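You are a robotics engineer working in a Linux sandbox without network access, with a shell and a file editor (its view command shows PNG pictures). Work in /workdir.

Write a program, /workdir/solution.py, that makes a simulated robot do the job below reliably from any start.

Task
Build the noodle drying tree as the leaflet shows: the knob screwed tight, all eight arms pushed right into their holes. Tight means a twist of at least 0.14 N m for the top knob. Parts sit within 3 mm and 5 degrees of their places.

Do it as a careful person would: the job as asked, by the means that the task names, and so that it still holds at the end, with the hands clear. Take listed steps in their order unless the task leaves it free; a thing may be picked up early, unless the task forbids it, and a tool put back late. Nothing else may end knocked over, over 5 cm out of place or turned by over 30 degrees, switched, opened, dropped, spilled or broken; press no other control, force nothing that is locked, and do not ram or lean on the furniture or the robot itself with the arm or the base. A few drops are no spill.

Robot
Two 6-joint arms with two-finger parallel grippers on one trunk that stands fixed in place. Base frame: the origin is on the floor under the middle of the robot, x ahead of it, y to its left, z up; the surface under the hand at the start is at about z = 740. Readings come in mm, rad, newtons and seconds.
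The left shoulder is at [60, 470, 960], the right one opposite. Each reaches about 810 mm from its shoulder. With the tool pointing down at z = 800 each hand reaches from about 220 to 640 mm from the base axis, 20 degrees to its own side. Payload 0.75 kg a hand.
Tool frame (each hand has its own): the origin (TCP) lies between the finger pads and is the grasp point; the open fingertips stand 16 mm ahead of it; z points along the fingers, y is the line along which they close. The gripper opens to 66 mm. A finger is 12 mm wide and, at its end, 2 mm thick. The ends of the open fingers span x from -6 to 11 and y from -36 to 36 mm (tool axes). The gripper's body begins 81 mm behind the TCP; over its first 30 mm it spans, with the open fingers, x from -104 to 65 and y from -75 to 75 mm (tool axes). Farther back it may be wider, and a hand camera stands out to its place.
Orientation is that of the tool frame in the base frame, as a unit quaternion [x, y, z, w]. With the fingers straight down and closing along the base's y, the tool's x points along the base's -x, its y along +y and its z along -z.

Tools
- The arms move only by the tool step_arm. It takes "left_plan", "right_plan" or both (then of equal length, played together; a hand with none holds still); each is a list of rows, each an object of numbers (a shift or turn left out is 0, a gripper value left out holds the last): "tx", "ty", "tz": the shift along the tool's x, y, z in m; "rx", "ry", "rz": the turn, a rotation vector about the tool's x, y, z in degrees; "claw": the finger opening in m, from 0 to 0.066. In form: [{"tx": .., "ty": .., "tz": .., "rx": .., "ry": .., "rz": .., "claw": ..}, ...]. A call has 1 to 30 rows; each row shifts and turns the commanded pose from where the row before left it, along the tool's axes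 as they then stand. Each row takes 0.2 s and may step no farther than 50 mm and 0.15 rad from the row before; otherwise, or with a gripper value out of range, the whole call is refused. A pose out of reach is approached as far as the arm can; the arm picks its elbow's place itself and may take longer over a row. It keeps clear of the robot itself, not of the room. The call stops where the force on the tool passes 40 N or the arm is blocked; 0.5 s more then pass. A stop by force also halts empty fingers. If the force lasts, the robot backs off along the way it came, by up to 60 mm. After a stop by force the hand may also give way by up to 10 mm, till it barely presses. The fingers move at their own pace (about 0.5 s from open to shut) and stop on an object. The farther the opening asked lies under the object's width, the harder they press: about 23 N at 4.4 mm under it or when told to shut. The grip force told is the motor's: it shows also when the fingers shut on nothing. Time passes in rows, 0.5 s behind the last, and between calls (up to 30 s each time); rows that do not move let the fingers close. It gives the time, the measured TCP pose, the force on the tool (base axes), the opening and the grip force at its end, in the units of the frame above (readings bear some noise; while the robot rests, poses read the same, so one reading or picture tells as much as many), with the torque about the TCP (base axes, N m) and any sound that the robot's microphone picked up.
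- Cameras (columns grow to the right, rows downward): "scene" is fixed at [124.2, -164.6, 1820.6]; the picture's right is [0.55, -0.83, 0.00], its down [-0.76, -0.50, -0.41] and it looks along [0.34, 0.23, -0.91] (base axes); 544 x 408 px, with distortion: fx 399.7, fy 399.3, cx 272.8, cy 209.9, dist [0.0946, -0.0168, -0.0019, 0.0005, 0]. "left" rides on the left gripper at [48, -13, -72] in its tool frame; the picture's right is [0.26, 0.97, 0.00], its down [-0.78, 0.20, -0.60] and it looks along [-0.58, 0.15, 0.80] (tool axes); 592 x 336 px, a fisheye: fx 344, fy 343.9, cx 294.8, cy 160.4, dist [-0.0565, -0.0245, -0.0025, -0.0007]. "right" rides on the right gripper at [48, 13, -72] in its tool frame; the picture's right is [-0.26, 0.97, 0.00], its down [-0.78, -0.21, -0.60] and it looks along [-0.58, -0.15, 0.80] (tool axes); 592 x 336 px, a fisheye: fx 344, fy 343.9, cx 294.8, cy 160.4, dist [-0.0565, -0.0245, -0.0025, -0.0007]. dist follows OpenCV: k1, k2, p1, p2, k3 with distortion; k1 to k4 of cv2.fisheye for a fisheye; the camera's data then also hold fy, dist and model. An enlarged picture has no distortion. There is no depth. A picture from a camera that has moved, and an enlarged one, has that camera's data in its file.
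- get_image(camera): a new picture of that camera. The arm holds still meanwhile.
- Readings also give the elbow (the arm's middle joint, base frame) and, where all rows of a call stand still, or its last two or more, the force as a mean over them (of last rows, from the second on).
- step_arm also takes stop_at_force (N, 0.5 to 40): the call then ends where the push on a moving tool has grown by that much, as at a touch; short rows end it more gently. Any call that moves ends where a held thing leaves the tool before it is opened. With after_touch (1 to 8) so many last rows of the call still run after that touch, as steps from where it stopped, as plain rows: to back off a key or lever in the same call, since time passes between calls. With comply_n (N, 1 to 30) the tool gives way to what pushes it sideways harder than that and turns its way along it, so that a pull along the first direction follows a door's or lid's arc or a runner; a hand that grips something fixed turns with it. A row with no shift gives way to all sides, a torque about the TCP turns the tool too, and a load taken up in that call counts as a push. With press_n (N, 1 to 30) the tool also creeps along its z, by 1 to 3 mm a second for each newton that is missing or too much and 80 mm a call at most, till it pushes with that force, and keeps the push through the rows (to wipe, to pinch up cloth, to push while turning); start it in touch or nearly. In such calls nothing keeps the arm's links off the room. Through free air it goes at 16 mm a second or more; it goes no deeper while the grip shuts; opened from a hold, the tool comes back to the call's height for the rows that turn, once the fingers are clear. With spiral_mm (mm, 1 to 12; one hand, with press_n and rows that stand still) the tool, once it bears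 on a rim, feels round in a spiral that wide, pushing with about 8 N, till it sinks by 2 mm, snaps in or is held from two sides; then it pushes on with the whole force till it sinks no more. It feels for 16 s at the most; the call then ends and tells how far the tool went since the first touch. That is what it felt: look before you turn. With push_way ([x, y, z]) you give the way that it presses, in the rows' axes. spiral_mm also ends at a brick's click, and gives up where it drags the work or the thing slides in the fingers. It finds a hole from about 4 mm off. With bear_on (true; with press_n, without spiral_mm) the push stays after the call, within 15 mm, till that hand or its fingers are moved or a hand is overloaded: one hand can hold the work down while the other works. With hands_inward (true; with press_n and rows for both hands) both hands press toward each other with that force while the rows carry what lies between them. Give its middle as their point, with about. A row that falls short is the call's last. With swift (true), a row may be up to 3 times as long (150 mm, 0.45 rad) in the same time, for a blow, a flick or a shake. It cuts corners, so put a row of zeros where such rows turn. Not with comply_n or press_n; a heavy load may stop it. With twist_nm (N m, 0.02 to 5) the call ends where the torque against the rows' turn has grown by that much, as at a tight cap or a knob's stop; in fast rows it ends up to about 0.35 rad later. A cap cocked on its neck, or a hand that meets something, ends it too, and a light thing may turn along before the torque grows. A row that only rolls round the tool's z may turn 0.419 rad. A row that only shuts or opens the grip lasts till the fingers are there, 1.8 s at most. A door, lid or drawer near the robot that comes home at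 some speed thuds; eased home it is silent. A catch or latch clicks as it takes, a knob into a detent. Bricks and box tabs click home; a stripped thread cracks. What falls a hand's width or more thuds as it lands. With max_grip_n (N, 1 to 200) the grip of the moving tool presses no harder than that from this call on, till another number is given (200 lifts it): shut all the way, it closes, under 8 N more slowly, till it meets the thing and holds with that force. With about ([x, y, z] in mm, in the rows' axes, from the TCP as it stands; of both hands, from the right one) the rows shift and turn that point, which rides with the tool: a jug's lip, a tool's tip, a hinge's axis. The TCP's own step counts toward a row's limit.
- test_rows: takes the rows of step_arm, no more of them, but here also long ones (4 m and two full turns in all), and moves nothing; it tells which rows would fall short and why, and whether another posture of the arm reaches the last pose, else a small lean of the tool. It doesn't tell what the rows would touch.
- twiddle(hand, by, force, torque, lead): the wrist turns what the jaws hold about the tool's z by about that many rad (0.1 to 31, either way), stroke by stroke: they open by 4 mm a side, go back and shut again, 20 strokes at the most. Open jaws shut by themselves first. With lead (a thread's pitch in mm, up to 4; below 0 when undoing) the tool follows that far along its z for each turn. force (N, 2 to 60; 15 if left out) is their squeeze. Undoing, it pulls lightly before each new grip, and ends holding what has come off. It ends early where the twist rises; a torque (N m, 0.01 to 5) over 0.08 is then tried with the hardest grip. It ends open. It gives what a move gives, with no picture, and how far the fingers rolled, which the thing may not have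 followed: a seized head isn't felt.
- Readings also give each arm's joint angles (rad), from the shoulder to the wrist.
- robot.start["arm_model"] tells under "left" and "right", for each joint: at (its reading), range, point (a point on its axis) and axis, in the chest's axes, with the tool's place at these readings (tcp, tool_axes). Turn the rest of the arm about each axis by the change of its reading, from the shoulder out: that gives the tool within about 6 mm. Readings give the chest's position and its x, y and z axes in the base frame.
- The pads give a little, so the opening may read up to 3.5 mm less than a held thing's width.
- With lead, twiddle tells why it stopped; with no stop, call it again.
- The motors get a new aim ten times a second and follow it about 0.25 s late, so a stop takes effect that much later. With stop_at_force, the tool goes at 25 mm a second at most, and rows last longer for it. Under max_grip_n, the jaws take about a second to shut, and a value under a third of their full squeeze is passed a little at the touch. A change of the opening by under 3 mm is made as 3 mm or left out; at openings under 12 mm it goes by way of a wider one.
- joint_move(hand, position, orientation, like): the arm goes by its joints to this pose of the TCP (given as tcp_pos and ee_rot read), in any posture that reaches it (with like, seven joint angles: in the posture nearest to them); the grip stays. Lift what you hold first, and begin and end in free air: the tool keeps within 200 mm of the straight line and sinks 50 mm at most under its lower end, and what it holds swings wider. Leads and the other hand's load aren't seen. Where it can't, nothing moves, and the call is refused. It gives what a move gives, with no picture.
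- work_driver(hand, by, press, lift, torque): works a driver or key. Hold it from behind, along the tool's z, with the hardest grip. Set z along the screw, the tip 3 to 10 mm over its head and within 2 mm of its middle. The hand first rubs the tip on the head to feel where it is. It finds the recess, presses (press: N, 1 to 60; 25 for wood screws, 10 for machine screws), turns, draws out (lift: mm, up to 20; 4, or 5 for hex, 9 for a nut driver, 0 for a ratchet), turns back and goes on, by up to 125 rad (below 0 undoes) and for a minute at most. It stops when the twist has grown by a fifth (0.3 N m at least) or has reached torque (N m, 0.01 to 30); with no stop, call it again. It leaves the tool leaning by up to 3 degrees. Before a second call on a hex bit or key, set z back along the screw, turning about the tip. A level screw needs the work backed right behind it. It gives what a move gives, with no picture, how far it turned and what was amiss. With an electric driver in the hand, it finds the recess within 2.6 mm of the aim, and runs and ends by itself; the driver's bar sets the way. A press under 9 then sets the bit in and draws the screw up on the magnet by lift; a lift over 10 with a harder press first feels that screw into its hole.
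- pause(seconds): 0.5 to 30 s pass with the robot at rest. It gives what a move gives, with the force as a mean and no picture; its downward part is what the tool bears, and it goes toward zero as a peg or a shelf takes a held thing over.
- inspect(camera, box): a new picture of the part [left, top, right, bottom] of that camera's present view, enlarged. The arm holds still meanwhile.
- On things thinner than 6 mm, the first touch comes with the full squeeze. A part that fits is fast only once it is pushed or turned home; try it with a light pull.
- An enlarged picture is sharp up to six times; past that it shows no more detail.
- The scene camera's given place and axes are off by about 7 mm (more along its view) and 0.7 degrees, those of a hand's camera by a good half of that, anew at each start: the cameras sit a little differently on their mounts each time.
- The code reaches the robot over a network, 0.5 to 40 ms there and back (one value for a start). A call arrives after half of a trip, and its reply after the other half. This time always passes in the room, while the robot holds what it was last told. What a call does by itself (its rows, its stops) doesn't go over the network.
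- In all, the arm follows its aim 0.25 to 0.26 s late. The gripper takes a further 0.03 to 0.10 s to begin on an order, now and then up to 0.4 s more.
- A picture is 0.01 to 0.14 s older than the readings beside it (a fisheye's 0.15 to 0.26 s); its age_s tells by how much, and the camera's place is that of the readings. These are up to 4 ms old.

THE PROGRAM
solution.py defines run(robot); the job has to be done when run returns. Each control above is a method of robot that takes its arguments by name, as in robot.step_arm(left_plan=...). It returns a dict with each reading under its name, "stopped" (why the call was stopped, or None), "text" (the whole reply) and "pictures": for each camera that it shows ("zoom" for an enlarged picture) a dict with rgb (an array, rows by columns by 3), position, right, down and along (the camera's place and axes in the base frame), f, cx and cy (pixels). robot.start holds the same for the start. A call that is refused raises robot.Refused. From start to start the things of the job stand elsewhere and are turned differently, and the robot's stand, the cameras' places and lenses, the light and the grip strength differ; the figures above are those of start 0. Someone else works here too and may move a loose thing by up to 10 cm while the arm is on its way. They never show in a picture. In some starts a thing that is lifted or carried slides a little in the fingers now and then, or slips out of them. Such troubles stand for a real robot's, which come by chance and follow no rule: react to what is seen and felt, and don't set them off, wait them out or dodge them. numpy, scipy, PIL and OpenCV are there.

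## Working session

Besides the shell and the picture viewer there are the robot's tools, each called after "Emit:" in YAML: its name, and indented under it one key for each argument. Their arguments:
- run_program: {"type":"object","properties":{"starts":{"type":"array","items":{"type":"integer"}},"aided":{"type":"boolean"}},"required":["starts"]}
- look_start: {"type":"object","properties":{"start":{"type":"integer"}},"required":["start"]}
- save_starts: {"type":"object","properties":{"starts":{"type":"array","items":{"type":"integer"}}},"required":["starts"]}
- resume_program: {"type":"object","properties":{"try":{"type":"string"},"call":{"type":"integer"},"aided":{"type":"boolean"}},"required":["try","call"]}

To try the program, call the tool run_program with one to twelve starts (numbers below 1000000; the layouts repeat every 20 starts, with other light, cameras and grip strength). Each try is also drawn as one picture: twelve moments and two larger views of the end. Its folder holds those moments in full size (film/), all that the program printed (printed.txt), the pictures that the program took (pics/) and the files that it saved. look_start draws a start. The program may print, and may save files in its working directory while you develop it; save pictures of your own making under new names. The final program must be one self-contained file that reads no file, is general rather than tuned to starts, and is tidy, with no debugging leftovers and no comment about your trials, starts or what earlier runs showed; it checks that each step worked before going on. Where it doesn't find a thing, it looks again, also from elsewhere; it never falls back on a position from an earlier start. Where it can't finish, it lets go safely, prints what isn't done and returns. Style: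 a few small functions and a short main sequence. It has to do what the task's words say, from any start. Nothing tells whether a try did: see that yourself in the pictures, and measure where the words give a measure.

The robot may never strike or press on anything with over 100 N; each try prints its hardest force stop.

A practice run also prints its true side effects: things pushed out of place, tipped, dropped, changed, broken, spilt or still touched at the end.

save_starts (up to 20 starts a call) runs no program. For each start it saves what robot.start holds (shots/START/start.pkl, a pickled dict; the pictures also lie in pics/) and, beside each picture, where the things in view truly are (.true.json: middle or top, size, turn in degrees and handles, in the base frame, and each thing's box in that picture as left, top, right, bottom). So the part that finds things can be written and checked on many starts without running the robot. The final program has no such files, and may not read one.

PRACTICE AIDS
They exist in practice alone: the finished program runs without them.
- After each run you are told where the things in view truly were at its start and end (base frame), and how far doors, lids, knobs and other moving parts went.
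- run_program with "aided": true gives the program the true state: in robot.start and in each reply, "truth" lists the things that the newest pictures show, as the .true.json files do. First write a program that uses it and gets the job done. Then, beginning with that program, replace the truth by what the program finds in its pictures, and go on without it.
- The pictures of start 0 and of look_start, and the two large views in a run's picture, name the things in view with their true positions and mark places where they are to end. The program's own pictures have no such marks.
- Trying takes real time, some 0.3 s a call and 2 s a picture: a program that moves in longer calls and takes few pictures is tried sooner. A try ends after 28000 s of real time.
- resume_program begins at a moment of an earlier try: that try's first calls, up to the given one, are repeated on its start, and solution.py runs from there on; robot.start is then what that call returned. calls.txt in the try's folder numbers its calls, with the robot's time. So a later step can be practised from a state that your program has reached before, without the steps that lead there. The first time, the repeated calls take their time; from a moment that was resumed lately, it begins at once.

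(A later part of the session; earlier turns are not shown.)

```bash
cd /workdir; ls; wc -l src/*; cat src/70_build.py
```

```text
bak
dev
pics
runs
shots
solution.py
src
start0
  246 src/10_geometry.py
  111 src/20_parts.py
  191 src/30_vision.py
  210 src/40_arm.py
  236 src/50_workshop.py
  209 src/55_search.py
   78 src/57_survey.py
  302 src/60_handle.py
  455 src/70_build.py
 2038 total


# ---------------------------------------------------------------- seating a part

# For each part of the stack: the heights on the post of its middle and of where it enters, and its pitch.
STACK = {'long sleeve': (-40.5, 98.5, 15), 'dark hub': (21.5, 98.5, 90), 'short sleeve': (53.5, 98.5, 15),
         'red hub': (85.5, 98.5, 90), 'washer': (103.0, 114.5, 15), 'knob': (121.5, 114.5, 15)}
STUD_TOP, HOLE_DEPTH, THREAD_PITCH, STROKE, TIGHT, KNOB_GRIP = 114.5, 18.0, 1.0, 2.6, 0.25, 8.0
# How far each part can shift and turn on what carries it, from the base outward.
PLAY = {'post': spread(0, [0, 0, 2]), 'long sleeve': spread([0.7, 0.7, 0], 0), 'dark hub': spread(0, [0, 0, 1]),
        'short sleeve': spread([0.7, 0.7, 0], 0), 'red hub': spread(0, [0, 0, 1]), 'washer': spread([0.3, 0.3, 0], 0),
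        'knob': spread(0, 0)}
# How far out of its seat a part may measure, and how a dowel droops in its hole.
SLACK, DROOP, MOST_TIP = 2.0, 3 * DEG, 1.6 * DEG


def post_seat(shop):
    return Seat('post', shop['base'], pose([0, 0, half_length('post') - 8]), 24, 32, 90)


def stack_seat(shop, kind):
    middle, entry, pitch = STACK[kind]
    foot = middle - half_length(kind)
    return Seat(kind, shop['post'], pose([0, 0, middle]), entry - foot, STUD_TOP + 6 - foot, pitch)


def dowel_seats(shop, hub):
    """A hub's four seats, the far ones first."""
    holes = [hole_pose(FIRST_HOLE[hub] + k * np.pi / 2) for k in range(4)]
    seats = [Seat('dowel', shop[hub], backed(hole, HOLE_DEPTH - half_length('dowel')), HOLE_DEPTH, HOLE_DEPTH + 18, 15) for hole in holes]
    return sorted(seats, key=lambda seat: -seat.T[0, 3])


def stand_upright(shop):
    """Take the post to be upright again. It is loose in the base, and tips under the lightest push."""
    post = shop['post']
    post.place = post_seat(shop).place @ pose(R=yawed(bearing(post.place[:3, 0])))


def tree_play(shop, sway, tilt):
    """The spreads of the base and of what it carries, with the post tipping by that many degrees."""
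    riders = [thing for kind in PLAY for thing in shop.all(kind) if thing.rides_on(shop['base'])]
    return {shop['base']: sway} | {thing: PLAY[thing.kind] + spread(0, [tilt, tilt, 0]) * (thing.kind == 'post') for thing in riders}


def measure(shop, views, part, play, sway, shaky=(), tilt=0.0):
    """Fit a part and the tree to the views. The spreads widen if nothing fits."""
    stood = {thing: thing.place for thing in shop.things}
    for scale in (1, 3):
        found = shop.refine(views, tree_play(shop, sway * scale, tilt * scale) | {part: play * scale}, shaky, 6 * scale)
        if found.pop(part) > SEEN and max(found.values()) > SEEN:
            return
        for thing, place in stood.items():
            thing.place = place
    raise Unseen(f'the {part.kind} or the tree is not seen where it should be')


def outlook(part, seat):
    """The point to watch while a part goes into its seat, and the points to have in view."""
    height = seat.entry + 10 if part.kind == 'dowel' else seat.height(part)
    end = seat.above(height - half_length(part.kind))[:3, 3]
    return end, np.vstack([around(end, 70 if part.kind == 'dowel' else 50), part.corners[norm(part.corners - end) < 160]])


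def sight(shop, arm, part, seat):
    """Measure a held part against the tree, with the other hand's camera from two sides. Returns its last view."""
    observer, (end, points), views, level = shop.partner(arm), outlook(part, seat), [], part.kind == 'dowel'
    arm.relax()
    for azimuth, dip, distance in ((-25, 15, 240), (25, 55, 240)) if level else ((45, 20, 200), (-25, 20, 200)):
        shop.watch(observer, [end], azimuth, dip, distance, [part, *shop.all('post'), shop['base']], views)
        views.append(shop.look(observer, points))
    play = spread(3, {'knob': 0, 'post': [3, 3, 0.6]}.get(part.kind, 3))
    measure(shop, views + [shop.look(arm)], part, play, spread([3, 3, 2], [0, 0, 1]), views, 0.5 * level)
    return views[-1]


def wiggle(arm, part, seat, height):
    """Push on toward that height in small circles, twisting to and fro."""
    circles = [pose(yawed(a) @ [1.5, 0, 0], yawed(2.5 * DEG * np.sin(a / 2))) for a in range(13)] + [np.eye(4)]
    path = [arm.solve(seat.above(height) @ circle @ inv(part.place), arm.q) for circle in circles]
    arm.follow([q for q in path if q is not None])


def enter(arm, part, seat):
    """Start a held part into its seat. The knob catches on the stud by a light push."""
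    if part.entered and seat.height(part) < seat.entry + 1:
        return
    seat.close_in(part, seat.hover, 2)
    arm.glide(seat.tool(part, seat.entry + 6), 3, learn=0.6)
    seat.close_in(part, seat.entry + 3.5, 8)
    seat.close_in(part, seat.entry - 3.5, 1)
    if part.kind not in ('knob', 'dowel'):
        arm.glide(seat.tool(part, seat.entry - 9), 1.5)
        if seat.height(part) > seat.entry - 5:
            wiggle(arm, part, seat, seat.entry - 10)
            if seat.height(part) > seat.entry - 5:
                back_out(arm, part, seat)
    part.entered = True


def back_out(arm, part, seat):
    arm.glide(seat.tool(part, seat.hover + 4), 4)
    part.entered = False
    raise Trouble(f'the {part.kind} did not go in')


def height_seen(shop, dowel, seat, view):
    """A held dowel's height over its seat, by another look from where the view was taken."""
    again = shop.look(view.arm, view.points)
    again.T = view.T @ inv(view.told) @ again.told
    found = shop.refine([again], tree_play(shop, spread([0.7, 0.7, 0], 0), 2) | {dowel: spread(0.5, 1)}, reach=10)
    if max(found[thing] for thing in (seat.anchor, shop['red hub'], shop['knob'])) < SEEN:
        stand_upright(shop)
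        raise Trouble('the top of the tree is not seen where it should be')
    return seat.height(dowel)


def pressing_pose(shop, arm, dowel, shifts):
    """The easiest free pose for shut fingertips on the knob, while the other hand makes these shifts, and a posture over it."""
    room, options = Room(shop, arm), []
    for shift in shifts:
        room.make_way(shift)
    for lean, aside in itertools.product(range(25, 76, 10), range(-90, 91, 15)):
        T = pose(-2 * dowel.axis) @ on_knob(shop, arm, lean, aside)
        high = arm.solve(lifted(T, 25))
        if high is not None and arm.straight(high, lifted(T, -30), 14):
            options.append((strain(high) + abs(lean - 35) / 60 + abs(aside) / 90, T, high))
    for _, T, high in sorted(options, key=lambda option: option[0]):
        if room.clearance(high, 0) > 8 and room.clearance(arm.solve(lifted(T, 6), high), 0) > 2 and room.route(high, 0, 12):
            return T, high
    raise Trouble(f'the {arm.side} hand cannot reach the knob')


@contextmanager
def steadying(shop, arm, dowel, shifts):
    """Keep a finger pressed on the knob, and give its hand's view of the tree.

    The post and the red hub are loose: left free, they rock the arms out of their holes.
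    """
    T, high = pressing_pose(shop, arm, dowel, shifts)
    arm.set_gap(0)
    shop.travel(arm, high)
    try:
        arm.settle(lifted(T, 20), 2)
        arm.glide(lifted(T, 6), 3)
        arm.settle(lifted(T, 2), 2)
        arm.play([{}] * 8, press_n=5, push_way=(-arm.T[2, :3]).tolist(), bear_on=True)
        view = shop.look(arm)
        found = shop.refine([view], {shop[kind]: spread(0, 0) for kind in ('base', *STACK)}, [view])
        if abs(gap_to(T, arm.T)[2]) > 6 or max(found.values()) < SEEN:
            raise Trouble('the finger does not rest on the knob')
        yield view
    finally:
        arm.swing(arm.q)
        arm.glide(lifted(arm.T, 25), 3)


def push_in(shop, arm, dowel, seat, view):
    """Push a held dowel toward the bottom of its hole, following the hole as the post tips. Returns the height that is left."""
    height = height_seen(shop, dowel, seat, view)
    for _ in range(7):
        tip = norm(shop['post'].axis[:2])
        if height < 1 or tip > MOST_TIP:
            break
        arm.glide(seat.tool(dowel, max(height - (7 if height < seat.entry - 3 else 3.5), -2.5)), 1.5)
        height = height_seen(shop, dowel, seat, view)
    stand_upright(shop)
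    return height


def insert(shop, arm, dowel, seat, view):
    """Put a held dowel in its hole, ease the post back and let go."""
    for _ in range(3):
        enter(arm, dowel, seat)
        height = push_in(shop, arm, dowel, seat, view)
        if height < 3:
            break
        arm.glide(seat.tool(dowel, height + 5), 1.5)
    else:
        back_out(arm, dowel, seat)
    if seat.height(dowel) < height - 2.5:
        arm.glide(seat.tool(dowel, height - 1), 1.5)
    dowel.ride_on(seat.anchor)
    dowel.T = seat.above(0)
    let_go(arm, dowel)


def push_home(shop, dowel, seat):
    """Take a dowel that stands out of its hole, and push it in."""
    arm, grip, opening = choose_hand(shop, dowel, ways_to_go_on(shop, dowel, seat))
    dowel.ride_on(shop['base'])
    view = come_up(shop, arm, dowel, grip, opening)
    if shop.refine([view], {shop['base']: spread([3, 3, 2], 0), dowel: spread(0.5, 1)}, reach=8)[dowel] < SEEN:
        raise Trouble('the dowel is no longer where it was')
    with steadying(shop, shop.partner(arm), dowel, [run_up(dowel) * arm.T[:3, 2], -(seat.height(dowel) + 4) * dowel.axis]) as view:
        close_on(arm, dowel, grip)
        seat.take_spin_of(dowel)
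        insert(shop, arm, dowel, seat, view)


def lower(arm, part, seat):
    for height in [*np.arange(seat.height(part) - 30, 8, -30), -2.5]:
        arm.glide(seat.tool(part, height), 5)


def regrip(shop, arm, knob):
    """Roll back with open fingers and take the knob again where it is seen: the post is loose, and leans."""
    knob.ride_on(None)
    arm.set_gap(WIDTHS['knob'] + 16)
    arm.roll(STROKE)
    if not confirm(shop, [shop.look(arm)], knob, reach=8):
        let_go(arm, knob)
        raise Trouble('the knob is not seen between the fingers')
    arm.settle(pose(knob.at + KNOB_GRIP * UP, arm.T[:3, :3]))
    arm.relax()
    arm.set_gap(0)
    knob.ride_on(arm)
    if not holds(arm, knob):
        raise Trouble('the knob is no longer between the fingers')


def tighten(arm, knob):
    """Turn on in small steps. Returns whether the twist got high enough."""
    for _ in range(12):
        if arm.roll(arm.command[5] - 0.04) or not holds(arm, knob):
            break
        if abs(arm.call('pause', seconds=0.5)[f'{arm.side}_moment'][2]) > TIGHT:
            return True
    return False


def screw_down(shop, arm, knob):
    """Turn the knob stroke by stroke till it resists, then tighten it."""
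    for _ in range(14):
        arm.relax()
        start = arm.q[5]
        resists = arm.roll(-STROKE, 0.25, twist_nm=0.08)
        knob.T = lifted(knob.T, -THREAD_PITCH * (start - arm.q[5]) / (2 * np.pi))
        if resists and holds(arm, knob) and tighten(arm, knob):
            arm.roll(arm.command[5] + 0.05, 0.03)
            return
        regrip(shop, arm, knob)
    knob.entered = False
    raise Trouble('the knob does not get tight')


def seat_part(shop, arm, part, seat):
    """Put a held part in its seat and let go, or else pass it on. A knob held aslant is only started on the stud."""
    if not seat.engages(part) and not carry(shop, arm, part, seat):
        return hand_over(shop, arm, part, seat) if part.kind == 'dowel' else put_down(shop, arm, part, stopovers(shop, arm, seat))
    seat.take_spin_of(part)
    view = sight(shop, arm, part, seat)
    if part.kind == 'dowel':
        if sum(dowel.carrier is shop['red hub'] for dowel in shop.all('dowel')) < 2:
            return insert(shop, arm, part, seat, view)
        with steadying(shop, view.arm, part, [-(seat.height(part) + 4) * part.axis, retreat(arm, part)]) as view:
            return insert(shop, arm, part, seat, view)
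    enter(arm, part, seat)
    shop.park(view.arm)
    if part.kind == 'knob' and part.axis @ arm.T[:3, 2] < -0.95:
        screw_down(shop, arm, part)
        seat.fastened = True
    elif part.kind != 'knob':
        lower(arm, part, seat)
    part.ride_on(seat.anchor)
    let_go(arm, part)


def see_on_post(shop, arm, part, seat):
    """Measure a part of the stack. It may have stayed where the hand left it, or slid on."""
    poses = [seat.above(height) for height in np.arange(0, max(seat.height(part), 0) + 5, 5)]
    points = np.vstack([apply(T, part.shape.corners) for T in poses])
    shop.watch(arm, [points.mean(0)], 0, 20, 200 + 0.6 * np.ptp(points[:, 2]), [part, seat.anchor, *shop.all('post')])
    view = shop.look(arm, np.vstack([points, around(apply(poses[0], -half_length(part.kind) * UP), 60)]))
    likeliest(shop, [view], part, poses, spread(2, [0.5, 0.5, 2]))
    part.T = min(poses, key=lambda T: norm(T[:3, 3] - part.at))
    measure(shop, [view], part, spread([0.4, 0.4, 3], [0, 0, 2]), spread([2, 2, 0], [0, 0, 1]), [view])
    part.T = seat.above(seat.height(part) * (seat.height(part) > SLACK))


def see_in_hub(shop, arm, dowel, seat):
    """Measure a dowel in its hole, where it droops: first its line, then where on that line it ends."""
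    stand_upright(shop)
    foot, views = seat.above(0) @ dowel.pivot, []
    dowel.T = nudged(foot, np.r_[0, 0, 0, DROOP * np.cross(UP, foot[:3, 2])]) @ inv(dowel.pivot)
    ends = apply(dowel.T, [[0, 0, -40], [0, 0, 75]])
    for azimuth, dip in (0, 70), (20, 30):
        shop.watch(arm, ends, azimuth, dip, 290, [dowel], views)
        views.append(shop.look(arm, np.vstack([around(ends[1], 25), around(seat.anchor.at, 45)])))
    measure(shop, views, dowel, spread(0.5, [2, 2, 3]), spread([2, 2, 0.5], [0, 0, 1]), views, 0.5)
    dowel.shape = DOWEL_END
    likeliest(shop, views, dowel, [backed(dowel.T, -height) for height in range(-2, 13, 2)], spread(1, 0), 3)
    dowel.shape = SHAPES['dowel']


def is_seated(shop, part, seat):
    """Look at a part that has been let go in its seat."""
    arm, base = shop.nearest_first(part.at)[0], shop['base']
    part.ride_on(seat.anchor)
    base.T = lifted(base.T, TABLE + half_length('base') - base.at[2])
    shop.park(shop.partner(arm))
    try:
        (see_in_hub if part.kind == 'dowel' else see_on_post)(shop, arm, part, seat)
    except Unseen:
        shop.lose(part)
        raise
    seated = seat.fastened and seat.height(part) < SLACK
    part.ride_on(seat.anchor if seated else None)
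    return seated


def give_up_grip(shop, part, seat):
    """Leave a held part in its seat if it has gone in some way, else on the table."""
    arm = part.carrier
    if not part.entered or part.kind == 'dowel' and seat.height(part) > 8:
        if part.entered:
            arm.glide(seat.tool(part, seat.hover), 4)
        return set_aside(shop, part)
    part.ride_on(seat.anchor)
    let_go(arm, part)


def mount(shop, seat):
    """Take the next step toward having a part in the seat. Returns whether it is there."""
    part = next((t for t in shop.all(seat.kind) if isinstance(t.carrier, Arm) or seat.engages(t)), None)
    if part is None:
        fetch(shop, find(shop, seat.kind), seat)
    elif isinstance(part.carrier, Arm):
        part.attempts += 1
        if part.attempts > 3:
            give_up_grip(shop, part, seat)
        else:
            seat_part(shop, part.carrier, part, seat)
    elif is_seated(shop, part, seat):
        return True
    else:
        (push_home if part.kind == 'dowel' else fetch)(shop, part, seat)
    return False


# ---------------------------------------------------------------- the job

def work_spot(shop):
    """Where the base should stand for a hand to reach down on the knob, and the parts that are in its way there."""
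    base, boards = shop['base'], [thing for thing in shop.things if 'board' in thing.kind]
    parts = [thing for thing in shop.things if thing.kind in STACK]
    shifts = np.array([(0, 0, 0)] + [(x, y, 0) for x in range(-280, 100, 10) for y in range(-280, 281, 10)])
    rim = apply(base.T, frame(150, 150, 0).outline(UP, 15)[0])
    left, right = (level_span(base.at + shifts, arm.shoulder) for arm in (shop.left, shop.right))
    reach, near = np.minimum(left, right + 10), base.at[0] + shifts[:, 0]
    overhang = (shop.table_edge + 8 - rim[:, 0].min() - shifts[:, 0]).clip(0)
    cost = reach.clip(490) + 3 * (reach - 525).clip(0) + 0.3 * np.maximum(left, right) + 2 * (left - 630).clip(0) + 1.5 * overhang
    cost += 3 * (max(335, shop.table_edge + 75) - near).clip(0) + 30 - shop.room_at(rim + shifts[:, None], parts, 99).min(1).clip(0, 30)
    free, best = shop.room_at(rim + shifts[:, None], boards, 45).min(1), (cost[0] - 20, shifts[0], [])
    for k in np.argsort(cost):
        way = rim + np.linspace(0, shifts[k], 15)[:, None]
        if cost[k] < best[0] and free[k] > 8 and shop.room_at(way, boards, 45).min() > min(free[0] - 1, 8):
            blocking = [part for part in parts if part.shape.distance(apply(inv(part.T), way[1:].reshape(-1, 3) * [1, 1, 0] + part.at * UP)) < 6]
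            best = min(best, (cost[k] + 50 * len(blocking), shifts[k], blocking), key=lambda option: option[0])
    return best[1:]


def move_tree(shop):
    """Take the next step toward having the base at the work spot. Returns whether it stands there."""
    locate_base(shop)
    shift, blocking = work_spot(shop)
    if part := shop.load(shop.left) or shop.load(shop.right) or (blocking and locate(shop, blocking[0])):
        set_aside(shop, part, [Thing('base', pose(share * shift) @ shop['base'].T) for share in (0.5, 1)])
    elif shift.any() and not blocking:
        drag(shop, shift)
    return not shift.any()


def drag(shop, shift):
    """Drag the base by the post. The arm gives under the load, so a second pull makes up for what is missing."""
    base, post, level = shop['base'], shop['post'], np.array([1, 1, 0, 0, 0, 0])
    place, seat = post.place, Seat('post', None, pose(shift) @ post.T, 0, 0, 360)
    try:
        arm = pick(shop, post, ((arm, seat, DRAGGING_GRIPS) for arm in shop.nearest_first(seat.T[:3, 3])), lift=0)
    finally:
        post.carrier, post.place = base, place
    start, goal = arm.T, pose(shift) @ arm.T
    try:
        arm.glide(goal, 6)
        arm.glide(nudged(goal, gap_to(arm.T, goal) * level), 3)
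    finally:
        base.T = nudged(base.T, gap_to(start, arm.T) * level)
        let_go(arm, post)


def recover(shop, seat=None):
    """After trouble: note what has left a hand, and see whether the base has moved."""
    for arm in shop.left, shop.right:
        part = shop.load(arm)
        if part and not holds(arm, part):
            if seat and seat.engages(part) and seat.height(part) < seat.entry:
                part.ride_on(seat.anchor)
                part.T = part.T if part.kind in ('knob', 'dowel') else seat.above(0)
            else:
                shop.lose(part)
            let_go(arm, part)
    if shop.all('base') and not any(part.entered for part in shop.things if isinstance(part.carrier, Arm)):
        locate_base(shop)


def persist(shop, step, *seat, tries=16):
    """Repeat a step till it reports that it is done. Returns whether it did so at once."""
    for k in range(tries):
        try:
            if step(shop, *seat):
                return k == 0
        except Trouble as trouble:
            print(f'Trying again: {trouble}.')
            with suppress(Trouble):
                recover(shop, *seat)
    raise Hopeless('it did not work out in many tries')


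def build(shop):
    """Build the tree in the leaflet's order, naming each step as it is done."""
    persist(shop, survey, tries=3)
    persist(shop, mount, post_seat(shop))
    yield 'post'
    persist(shop, move_tree)
    for kind in STACK:
        persist(shop, mount, stack_seat(shop, kind))
        yield kind
    seats = [seat for hub in FIRST_HOLE for seat in dowel_seats(shop, hub)]
    for seat in seats:
        persist(shop, mount, seat)
        yield 'arm'
    for _ in range(4):
        if all([persist(shop, mount, seat) for seat in reversed(seats)]):
            yield 'last check of the arms'
            return
    raise Hopeless('the arms keep creeping out of their holes')


def clear_hands(shop):
    for arm in shop.left, shop.right:
        with suppress(Trouble):
            if part := shop.load(arm):
                set_aside(shop, part)
        with suppress(Trouble):
            shop.park(arm)


def run(robot):
    shop, to_do = Workshop(robot), ['post', *STACK, *['arm'] * 8, 'last check of the arms']
    try:
        for step in build(shop):
            to_do.remove(step)
    except Hopeless as reason:
        print(f'Stopped: {reason}. Not done: {", ".join(to_do)}.')
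    clear_hands(shop)
```

```bash
cd /workdir; cat src/10_geometry.py src/20_parts.py
```

```text
"""Builds the noodle drying tree with two arms.

The parts are found by fitting their outlines to the edges in the pictures. The arms
are calibrated on the same outlines. One hand then places each part while the other
hand's camera watches. Units: mm, rad and N, unless a name says degrees.
"""
import heapq
import itertools
from contextlib import contextmanager, suppress
from copy import copy
from functools import cache, cached_property

import cv2
import numpy as np
from scipy.spatial import ConvexHull
from scipy.spatial.transform import Rotation

TABLE = 740.0
UP = np.array([0.0, 0.0, 1.0])
DEG = np.pi / 180


class Trouble(Exception):
    """A step did not work out."""


class Unseen(Trouble):
    """The pictures do not show a thing where it should be."""


class Hopeless(Exception):
    """Something cannot be done, however often it is tried."""


# ---------------------------------------------------------------- poses

def turn(v):
    return cv2.Rodrigues(np.asarray(v, float))[0]


def turn_of(R):
    return Rotation.from_matrix(R).as_rotvec()


def yawed(angle):
    return turn([0, 0, angle])


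def pose(p=(0, 0, 0), R=None):
    T = np.eye(4)
    T[:3, 3] = p
    if R is not None:
        T[:3, :3] = R
    return T


def twist(x):
    return pose(x[:3], turn(x[3:6]))


def nudged(T, x):
    """T shifted by x[:3] and turned about its origin by x[3:], in base axes."""
    return pose(T[:3, 3] + x[:3], turn(x[3:6]) @ T[:3, :3])


def slid(T, x):
    """T shifted by x[:2] in the level and turned about the vertical by x[2]."""
    return nudged(T, [x[0], x[1], 0, 0, 0, x[2]])


def lifted(T, height):
    return pose(height * UP) @ T


def gap_to(A, B):
    return np.r_[B[:3, 3] - A[:3, 3], turn_of(B[:3, :3] @ A[:3, :3].T)]


def inv(T):
    return pose(-T[:3, :3].T @ T[:3, 3], T[:3, :3].T)


def apply(T, points):
    return np.asarray(points, float) @ T[:3, :3].T + T[:3, 3]


def norm(v):
    return np.linalg.norm(v, axis=-1)


def unit(v):
    return v / np.linalg.norm(v, axis=-1, keepdims=True)


def bearing(v):
    return np.arctan2(v[1], v[0])


def wrap(angle, period=2 * np.pi):
    return (angle + period / 2) % period - period / 2


def pointing(azimuth, lean):
    """Tool axes with level jaws: fingers down, then raised by lean toward azimuth."""
    return yawed(azimuth) @ turn([0, np.pi - lean, 0])


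def around(point, radius):
    return point + radius * np.r_[np.eye(3), -np.eye(3)]


def backed(T, distance):
    return T @ pose([0, 0, -distance])


def level_span(a, b):
    return norm((a - b)[..., :2])


def aligning(a, b):
    """The least turn that takes direction a to direction b."""
    axis = np.cross(a, b)
    return turn(axis / (norm(axis) + 1e-12) * np.arctan2(norm(axis), a @ b))


# ---------------------------------------------------------------- shapes

class Solid:
    """A convex body, as bounding planes and as points on its surface."""

    def __init__(self, corners):
        self.corners = np.array(corners, float)
        self.hull = ConvexHull(self.corners)
        self.planes = np.unique(self.hull.equations.round(4), axis=0)
        self.middle = self.corners.mean(0)
        self.radius = norm(self.corners - self.middle).max()

    @cached_property
    def skin(self):
        points, step = [], max(5.0, self.radius / 12)
        for a, b, c in self.corners[self.hull.simplices]:
            n = int(max(norm(a - b), norm(b - c), norm(c - a)) / step) + 1
            points += [a + (b - a) * i / n + (c - a) * j / n for i in range(n + 1) for j in range(n + 1 - i)]
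        points = np.vstack([self.corners, points])
        return points[np.unique(np.round(points / step), axis=0, return_index=True)[1]]

    def heights(self, points):
        return points @ self.planes[:, :3].T + self.planes[:, 3]

    def hides(self, eye, points):
        ways, middle = unit(points - eye), self.middle - eye
        if not len(points) or middle @ middle - np.max(ways @ middle, initial=0) ** 2 > self.radius ** 2:
            return np.zeros(len(points), bool)
        a, b = self.heights(points) + 0.1, self.heights(eye) + 0.1
        cut = a / (a - b + 1e-12)
        enters = np.where(a > 0, np.where(b > 0, 2, cut), 0).max(1)
        return enters < np.where((a <= 0) & (b > 0), cut, 1).min(1)


class Shape:
    """Straight edges, rings and round walls that show in pictures, and solids that hide them."""

    def __init__(self, lines=(), rings=(), walls=(), solids=()):
        self.lines, self.rings, self.walls, self.solids = list(lines), list(rings), list(walls), list(solids)

    def __add__(self, other):
        return Shape(self.lines + other.lines, self.rings + other.rings,
                     self.walls + other.walls, self.solids + other.solids)

    def bulk(self):
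        return Shape(solids=self.solids)

    @cached_property
    def corners(self):
        return np.vstack([solid.corners for solid in self.solids])

    @cached_property
    def skin(self):
        return np.vstack([solid.skin for solid in self.solids])

    def outline(self, eye, step):
        """Points on the edges as seen from eye, and the edges' directions there."""
        lines, limbs = list(self.lines), []
        for z0, r0, z1, r1 in self.walls:
            cosine = (r0 - (r0 - r1) / (z1 - z0) * (eye[2] - z0)) / (norm(eye[:2]) + 1e-9)
            limb = np.arccos(np.clip(cosine, -1, 1))
            if limbs and limbs[-1][0] == (z0, r0) and abs(limb - limbs[-1][1]) > 0.01:
                arc = np.linspace(limbs[-1][1], limb, int(abs(limb - limbs[-1][1]) * 8) + 2)
                spans = [[(a, z0, r0), (b, z0, r0)] for a, b in zip(arc, arc[1:])]
            else:
                spans = []
            spans += [[(limb, z0, r0), (limb, z1, r1)]] * int(abs(cosine) < 1)
            lines += [[yawed(bearing(eye) + side * a) @ [r, 0, z] for a, z, r in span] for span in spans for side in (1, -1)]
            limbs.append(((z1, r1), limb))
        points, ways = [np.zeros((0, 3))], [np.zeros((0, 3))]
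        for a, b in np.reshape(np.array(lines, float), (-1, 2, 3)):
            n = int(np.clip(norm(b - a) / step, 1, 250))
            points.append(a + (b - a) * (np.arange(n)[:, None] + 0.5) / n)
            ways.append(np.tile(unit(b - a), (n, 1)))
        for T, r in self.rings:
            a = np.linspace(0, 2 * np.pi, int(np.clip(2 * np.pi * r / step, 10, 250)), endpoint=False)
            points.append(apply(T, np.c_[r * np.cos(a), r * np.sin(a), 0 * a]))
            ways.append(np.c_[-np.sin(a), np.cos(a), 0 * a] @ T[:3, :3].T)
        return np.vstack(points), np.vstack(ways)

    def distance(self, points):
        """How near the points come to the solids; below zero inside, never overrated."""
        least = 40.0
        for solid in self.solids:
            away = points - solid.middle
            near = points[np.einsum('ij,ij->i', away, away) < (solid.radius + max(least, 0)) ** 2]
            if len(near):
                least = min(least, solid.heights(near).max(1).min())
        return least


def box(xs, ys, zs):
    return Shape(solids=[Solid(list(itertools.product(xs, ys, zs)))])


def frame(width, depth, z):
    corners = np.array([[1, 1, 1], [-1, 1, 1], [-1, -1, 1], [1, -1, 1]]) * [width / 2, depth / 2, z]
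    return Shape([(corners[i - 1], corners[i]) for i in range(4)])


def block(width, depth, z0, z1):
    low, high = frame(width, depth, z0), frame(width, depth, z1)
    uprights = Shape([(a[0], b[0]) for a, b in zip(low.lines, high.lines)])
    return low + high + uprights + box((-width / 2, width / 2), (-depth / 2, depth / 2), (z0, z1))


def rings(*levels):
    return Shape(rings=[(pose([0, 0, z]), r) for z, r in levels])


def turned(*profile):
    """A round body from its (z, radius) profile, without rims."""
    a = np.linspace(0, 2 * np.pi, 32, endpoint=False)
    corners = np.vstack([np.c_[r * np.cos(a), r * np.sin(a), z + 0 * a] for z, r in profile])
    return Shape(walls=[p + q for p, q in zip(profile, profile[1:])], solids=[Solid(corners)])


def drum(height, radius):
    profile = (-height / 2, radius), (height / 2, radius)
    return turned(*profile) + rings(*profile)


# ---------------------------------------------------------------- the parts and the hand

def hole_pose(angle):
    """A side hole's mouth in its hub's frame, z pointing out."""
    return pose(R=yawed(angle)) @ pose([30, 0, 0], turn([0, np.pi / 2, 0]))


def hub(first_hole):
    holes = [(backed(hole_pose(first_hole + k * np.pi / 2), 0.05), 5.7) for k in range(4)]
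    return drum(24, 30) + frame(14.4, 14.4, 12) + frame(14.4, 14.4, -12) + Shape(rings=holes)


def sleeve(height):
    return drum(height, 16) + rings((height / 2, 11), (-height / 2, 11))


FIRST_HOLE = {'dark hub': 0.0, 'red hub': np.pi / 4}
KNOB_PROFILE = (-14.5, 9.8), (-3.5, 15.0), (7.5, 15.0), (14.5, 9.0)
SHAPES = {
    'parts board': block(260, 290, -4, 4),
    'dowel board': block(200, 290, -4, 4),
    'base': block(150, 150, -8, 16) + block(146, 146, -16, -8).bulk() + frame(15.8, 15.8, 16),
    'post': block(13.75, 13.75, -114.5, 98.5) + turned((98.5, 2.8), (114, 2.8)),
    'long sleeve': sleeve(100),
    'dark hub': hub(FIRST_HOLE['dark hub']),
    'short sleeve': sleeve(40),
    'red hub': hub(FIRST_HOLE['red hub']),
    'washer': drum(9, 20) + rings((4.5, 3.3), (-4.5, 3.3)),
    'knob': turned(*KNOB_PROFILE) + rings(*KNOB_PROFILE, (-14.5, 3.3)),
    'dowel': turned((-70, 3.2), (-67.7, 4.5), (67.7, 4.5), (70, 3.2)) + rings((-70, 3.2), (70, 3.2)),
}
DOWEL_END = turned((60, 4.5), (67.7, 4.5), (70, 3.2)) + rings((70, 3.2))
# The post's two cradles and the dowels' two rails stand on their boards.
SHAPES['parts board'] += box((-70, -60), (103, 127), (4, 18)) + box((60, 70), (103, 127), (4, 18))
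SHAPES['dowel board'] += box((-49, -41), (-133, 133), (4, 19)) + box((41, 49), (-133, 133), (4, 19))


def half_length(kind):
    return -SHAPES[kind].corners[:, 2].min()


def finger(side):
    """One finger, y counted from its pad."""
    levels = (16, -1, 10, 2), (-36, -24, 29, 22), (-50, -32, 33, 25), (-58, -28, 28, 25), (-75, -23, 23, 25)
    return Shape(solids=[Solid([(x, side * y, z) for z, x0, x1, thick in levels for x in (x0, x1) for y in (0, thick)])])


def finger_edges(side):
    edges = [(-1.5, 0, 14.8), (-20.5, 5.3, -39.2)], [(-1.5, 0, 14.8), (9.5, 0, 14.8)], [(9.5, 2, 14.8), (15.6, 15.9, -16.9)]
    return Shape([np.array(edge) * [1, side, 1] for edge in edges])


FINGERTIP = np.array([10.5, 0, 15.5])
FINGERS = {side: finger(side) for side in (1, -1)}
FINGER_EDGES = {side: finger_edges(side) for side in (1, -1)}
PALM = {side: box((-27, 27), (-76, 76), (-106, -73)) + box((-38, 30), (-32, 32), (-230, -100))
        + box((-104, -42), (-24, 24), (-135, -86)) + box((42, 66), lens_housing, (-88, -66))
        for side, lens_housing in (('left', (-27, -3)), ('right', (3, 27)))}
FOREARM_SHAPE = box((-320, 25), (-35, 35), (-30, 30))


class Thing:
    """A part or board. T is its pose in the base frame, z along its axis; it rides on its carrier.

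    One that is not sure has been seen from afar only; one that has entered is started in its seat.
    """

    def __init__(self, kind, T, sure=True):
        self.kind, self.shape, self.carrier, self.place = kind, SHAPES[kind], None, T
        self.sure, self.entered, self.attempts, self.taken_from = sure, False, 0, None

    @property
    def corners(self):
        return apply(self.T, self.shape.corners)

    @property
    def T(self):
        return self.carrier.T @ self.place if self.carrier else self.place

    @T.setter
    def T(self, T):
        place = inv(self.carrier.T) @ T if self.carrier else T
        self.place = pose(place[:3, 3], turn(turn_of(place[:3, :3])))

    @property
    def at(self):
        return self.T[:3, 3]

    @property
    def axis(self):
        return self.T[:3, 2]

    @property
    def pivot(self):
        """The point in its own frame that it tips about: a seated part's foot, else the middle."""
        return pose([0, 0, -half_length(self.kind) * isinstance(self.carrier, Thing)])

    def ride_on(self, carrier):
        T = self.T
        self.carrier = carrier
        self.T = T

    def level_out(self, within=np.pi):
        """Take the axis to be upright or level, if it is that nearly so."""
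        exact = unit(self.axis * (UP if abs(self.axis[2]) > 0.7 else 1 - UP))
        if exact @ self.axis > np.cos(within):
            self.T = pose(self.at, aligning(self.axis, exact) @ self.T[:3, :3])

    def rides_on(self, carrier):
        return self.carrier is carrier or (isinstance(self.carrier, Thing) and self.carrier.rides_on(carrier))
```

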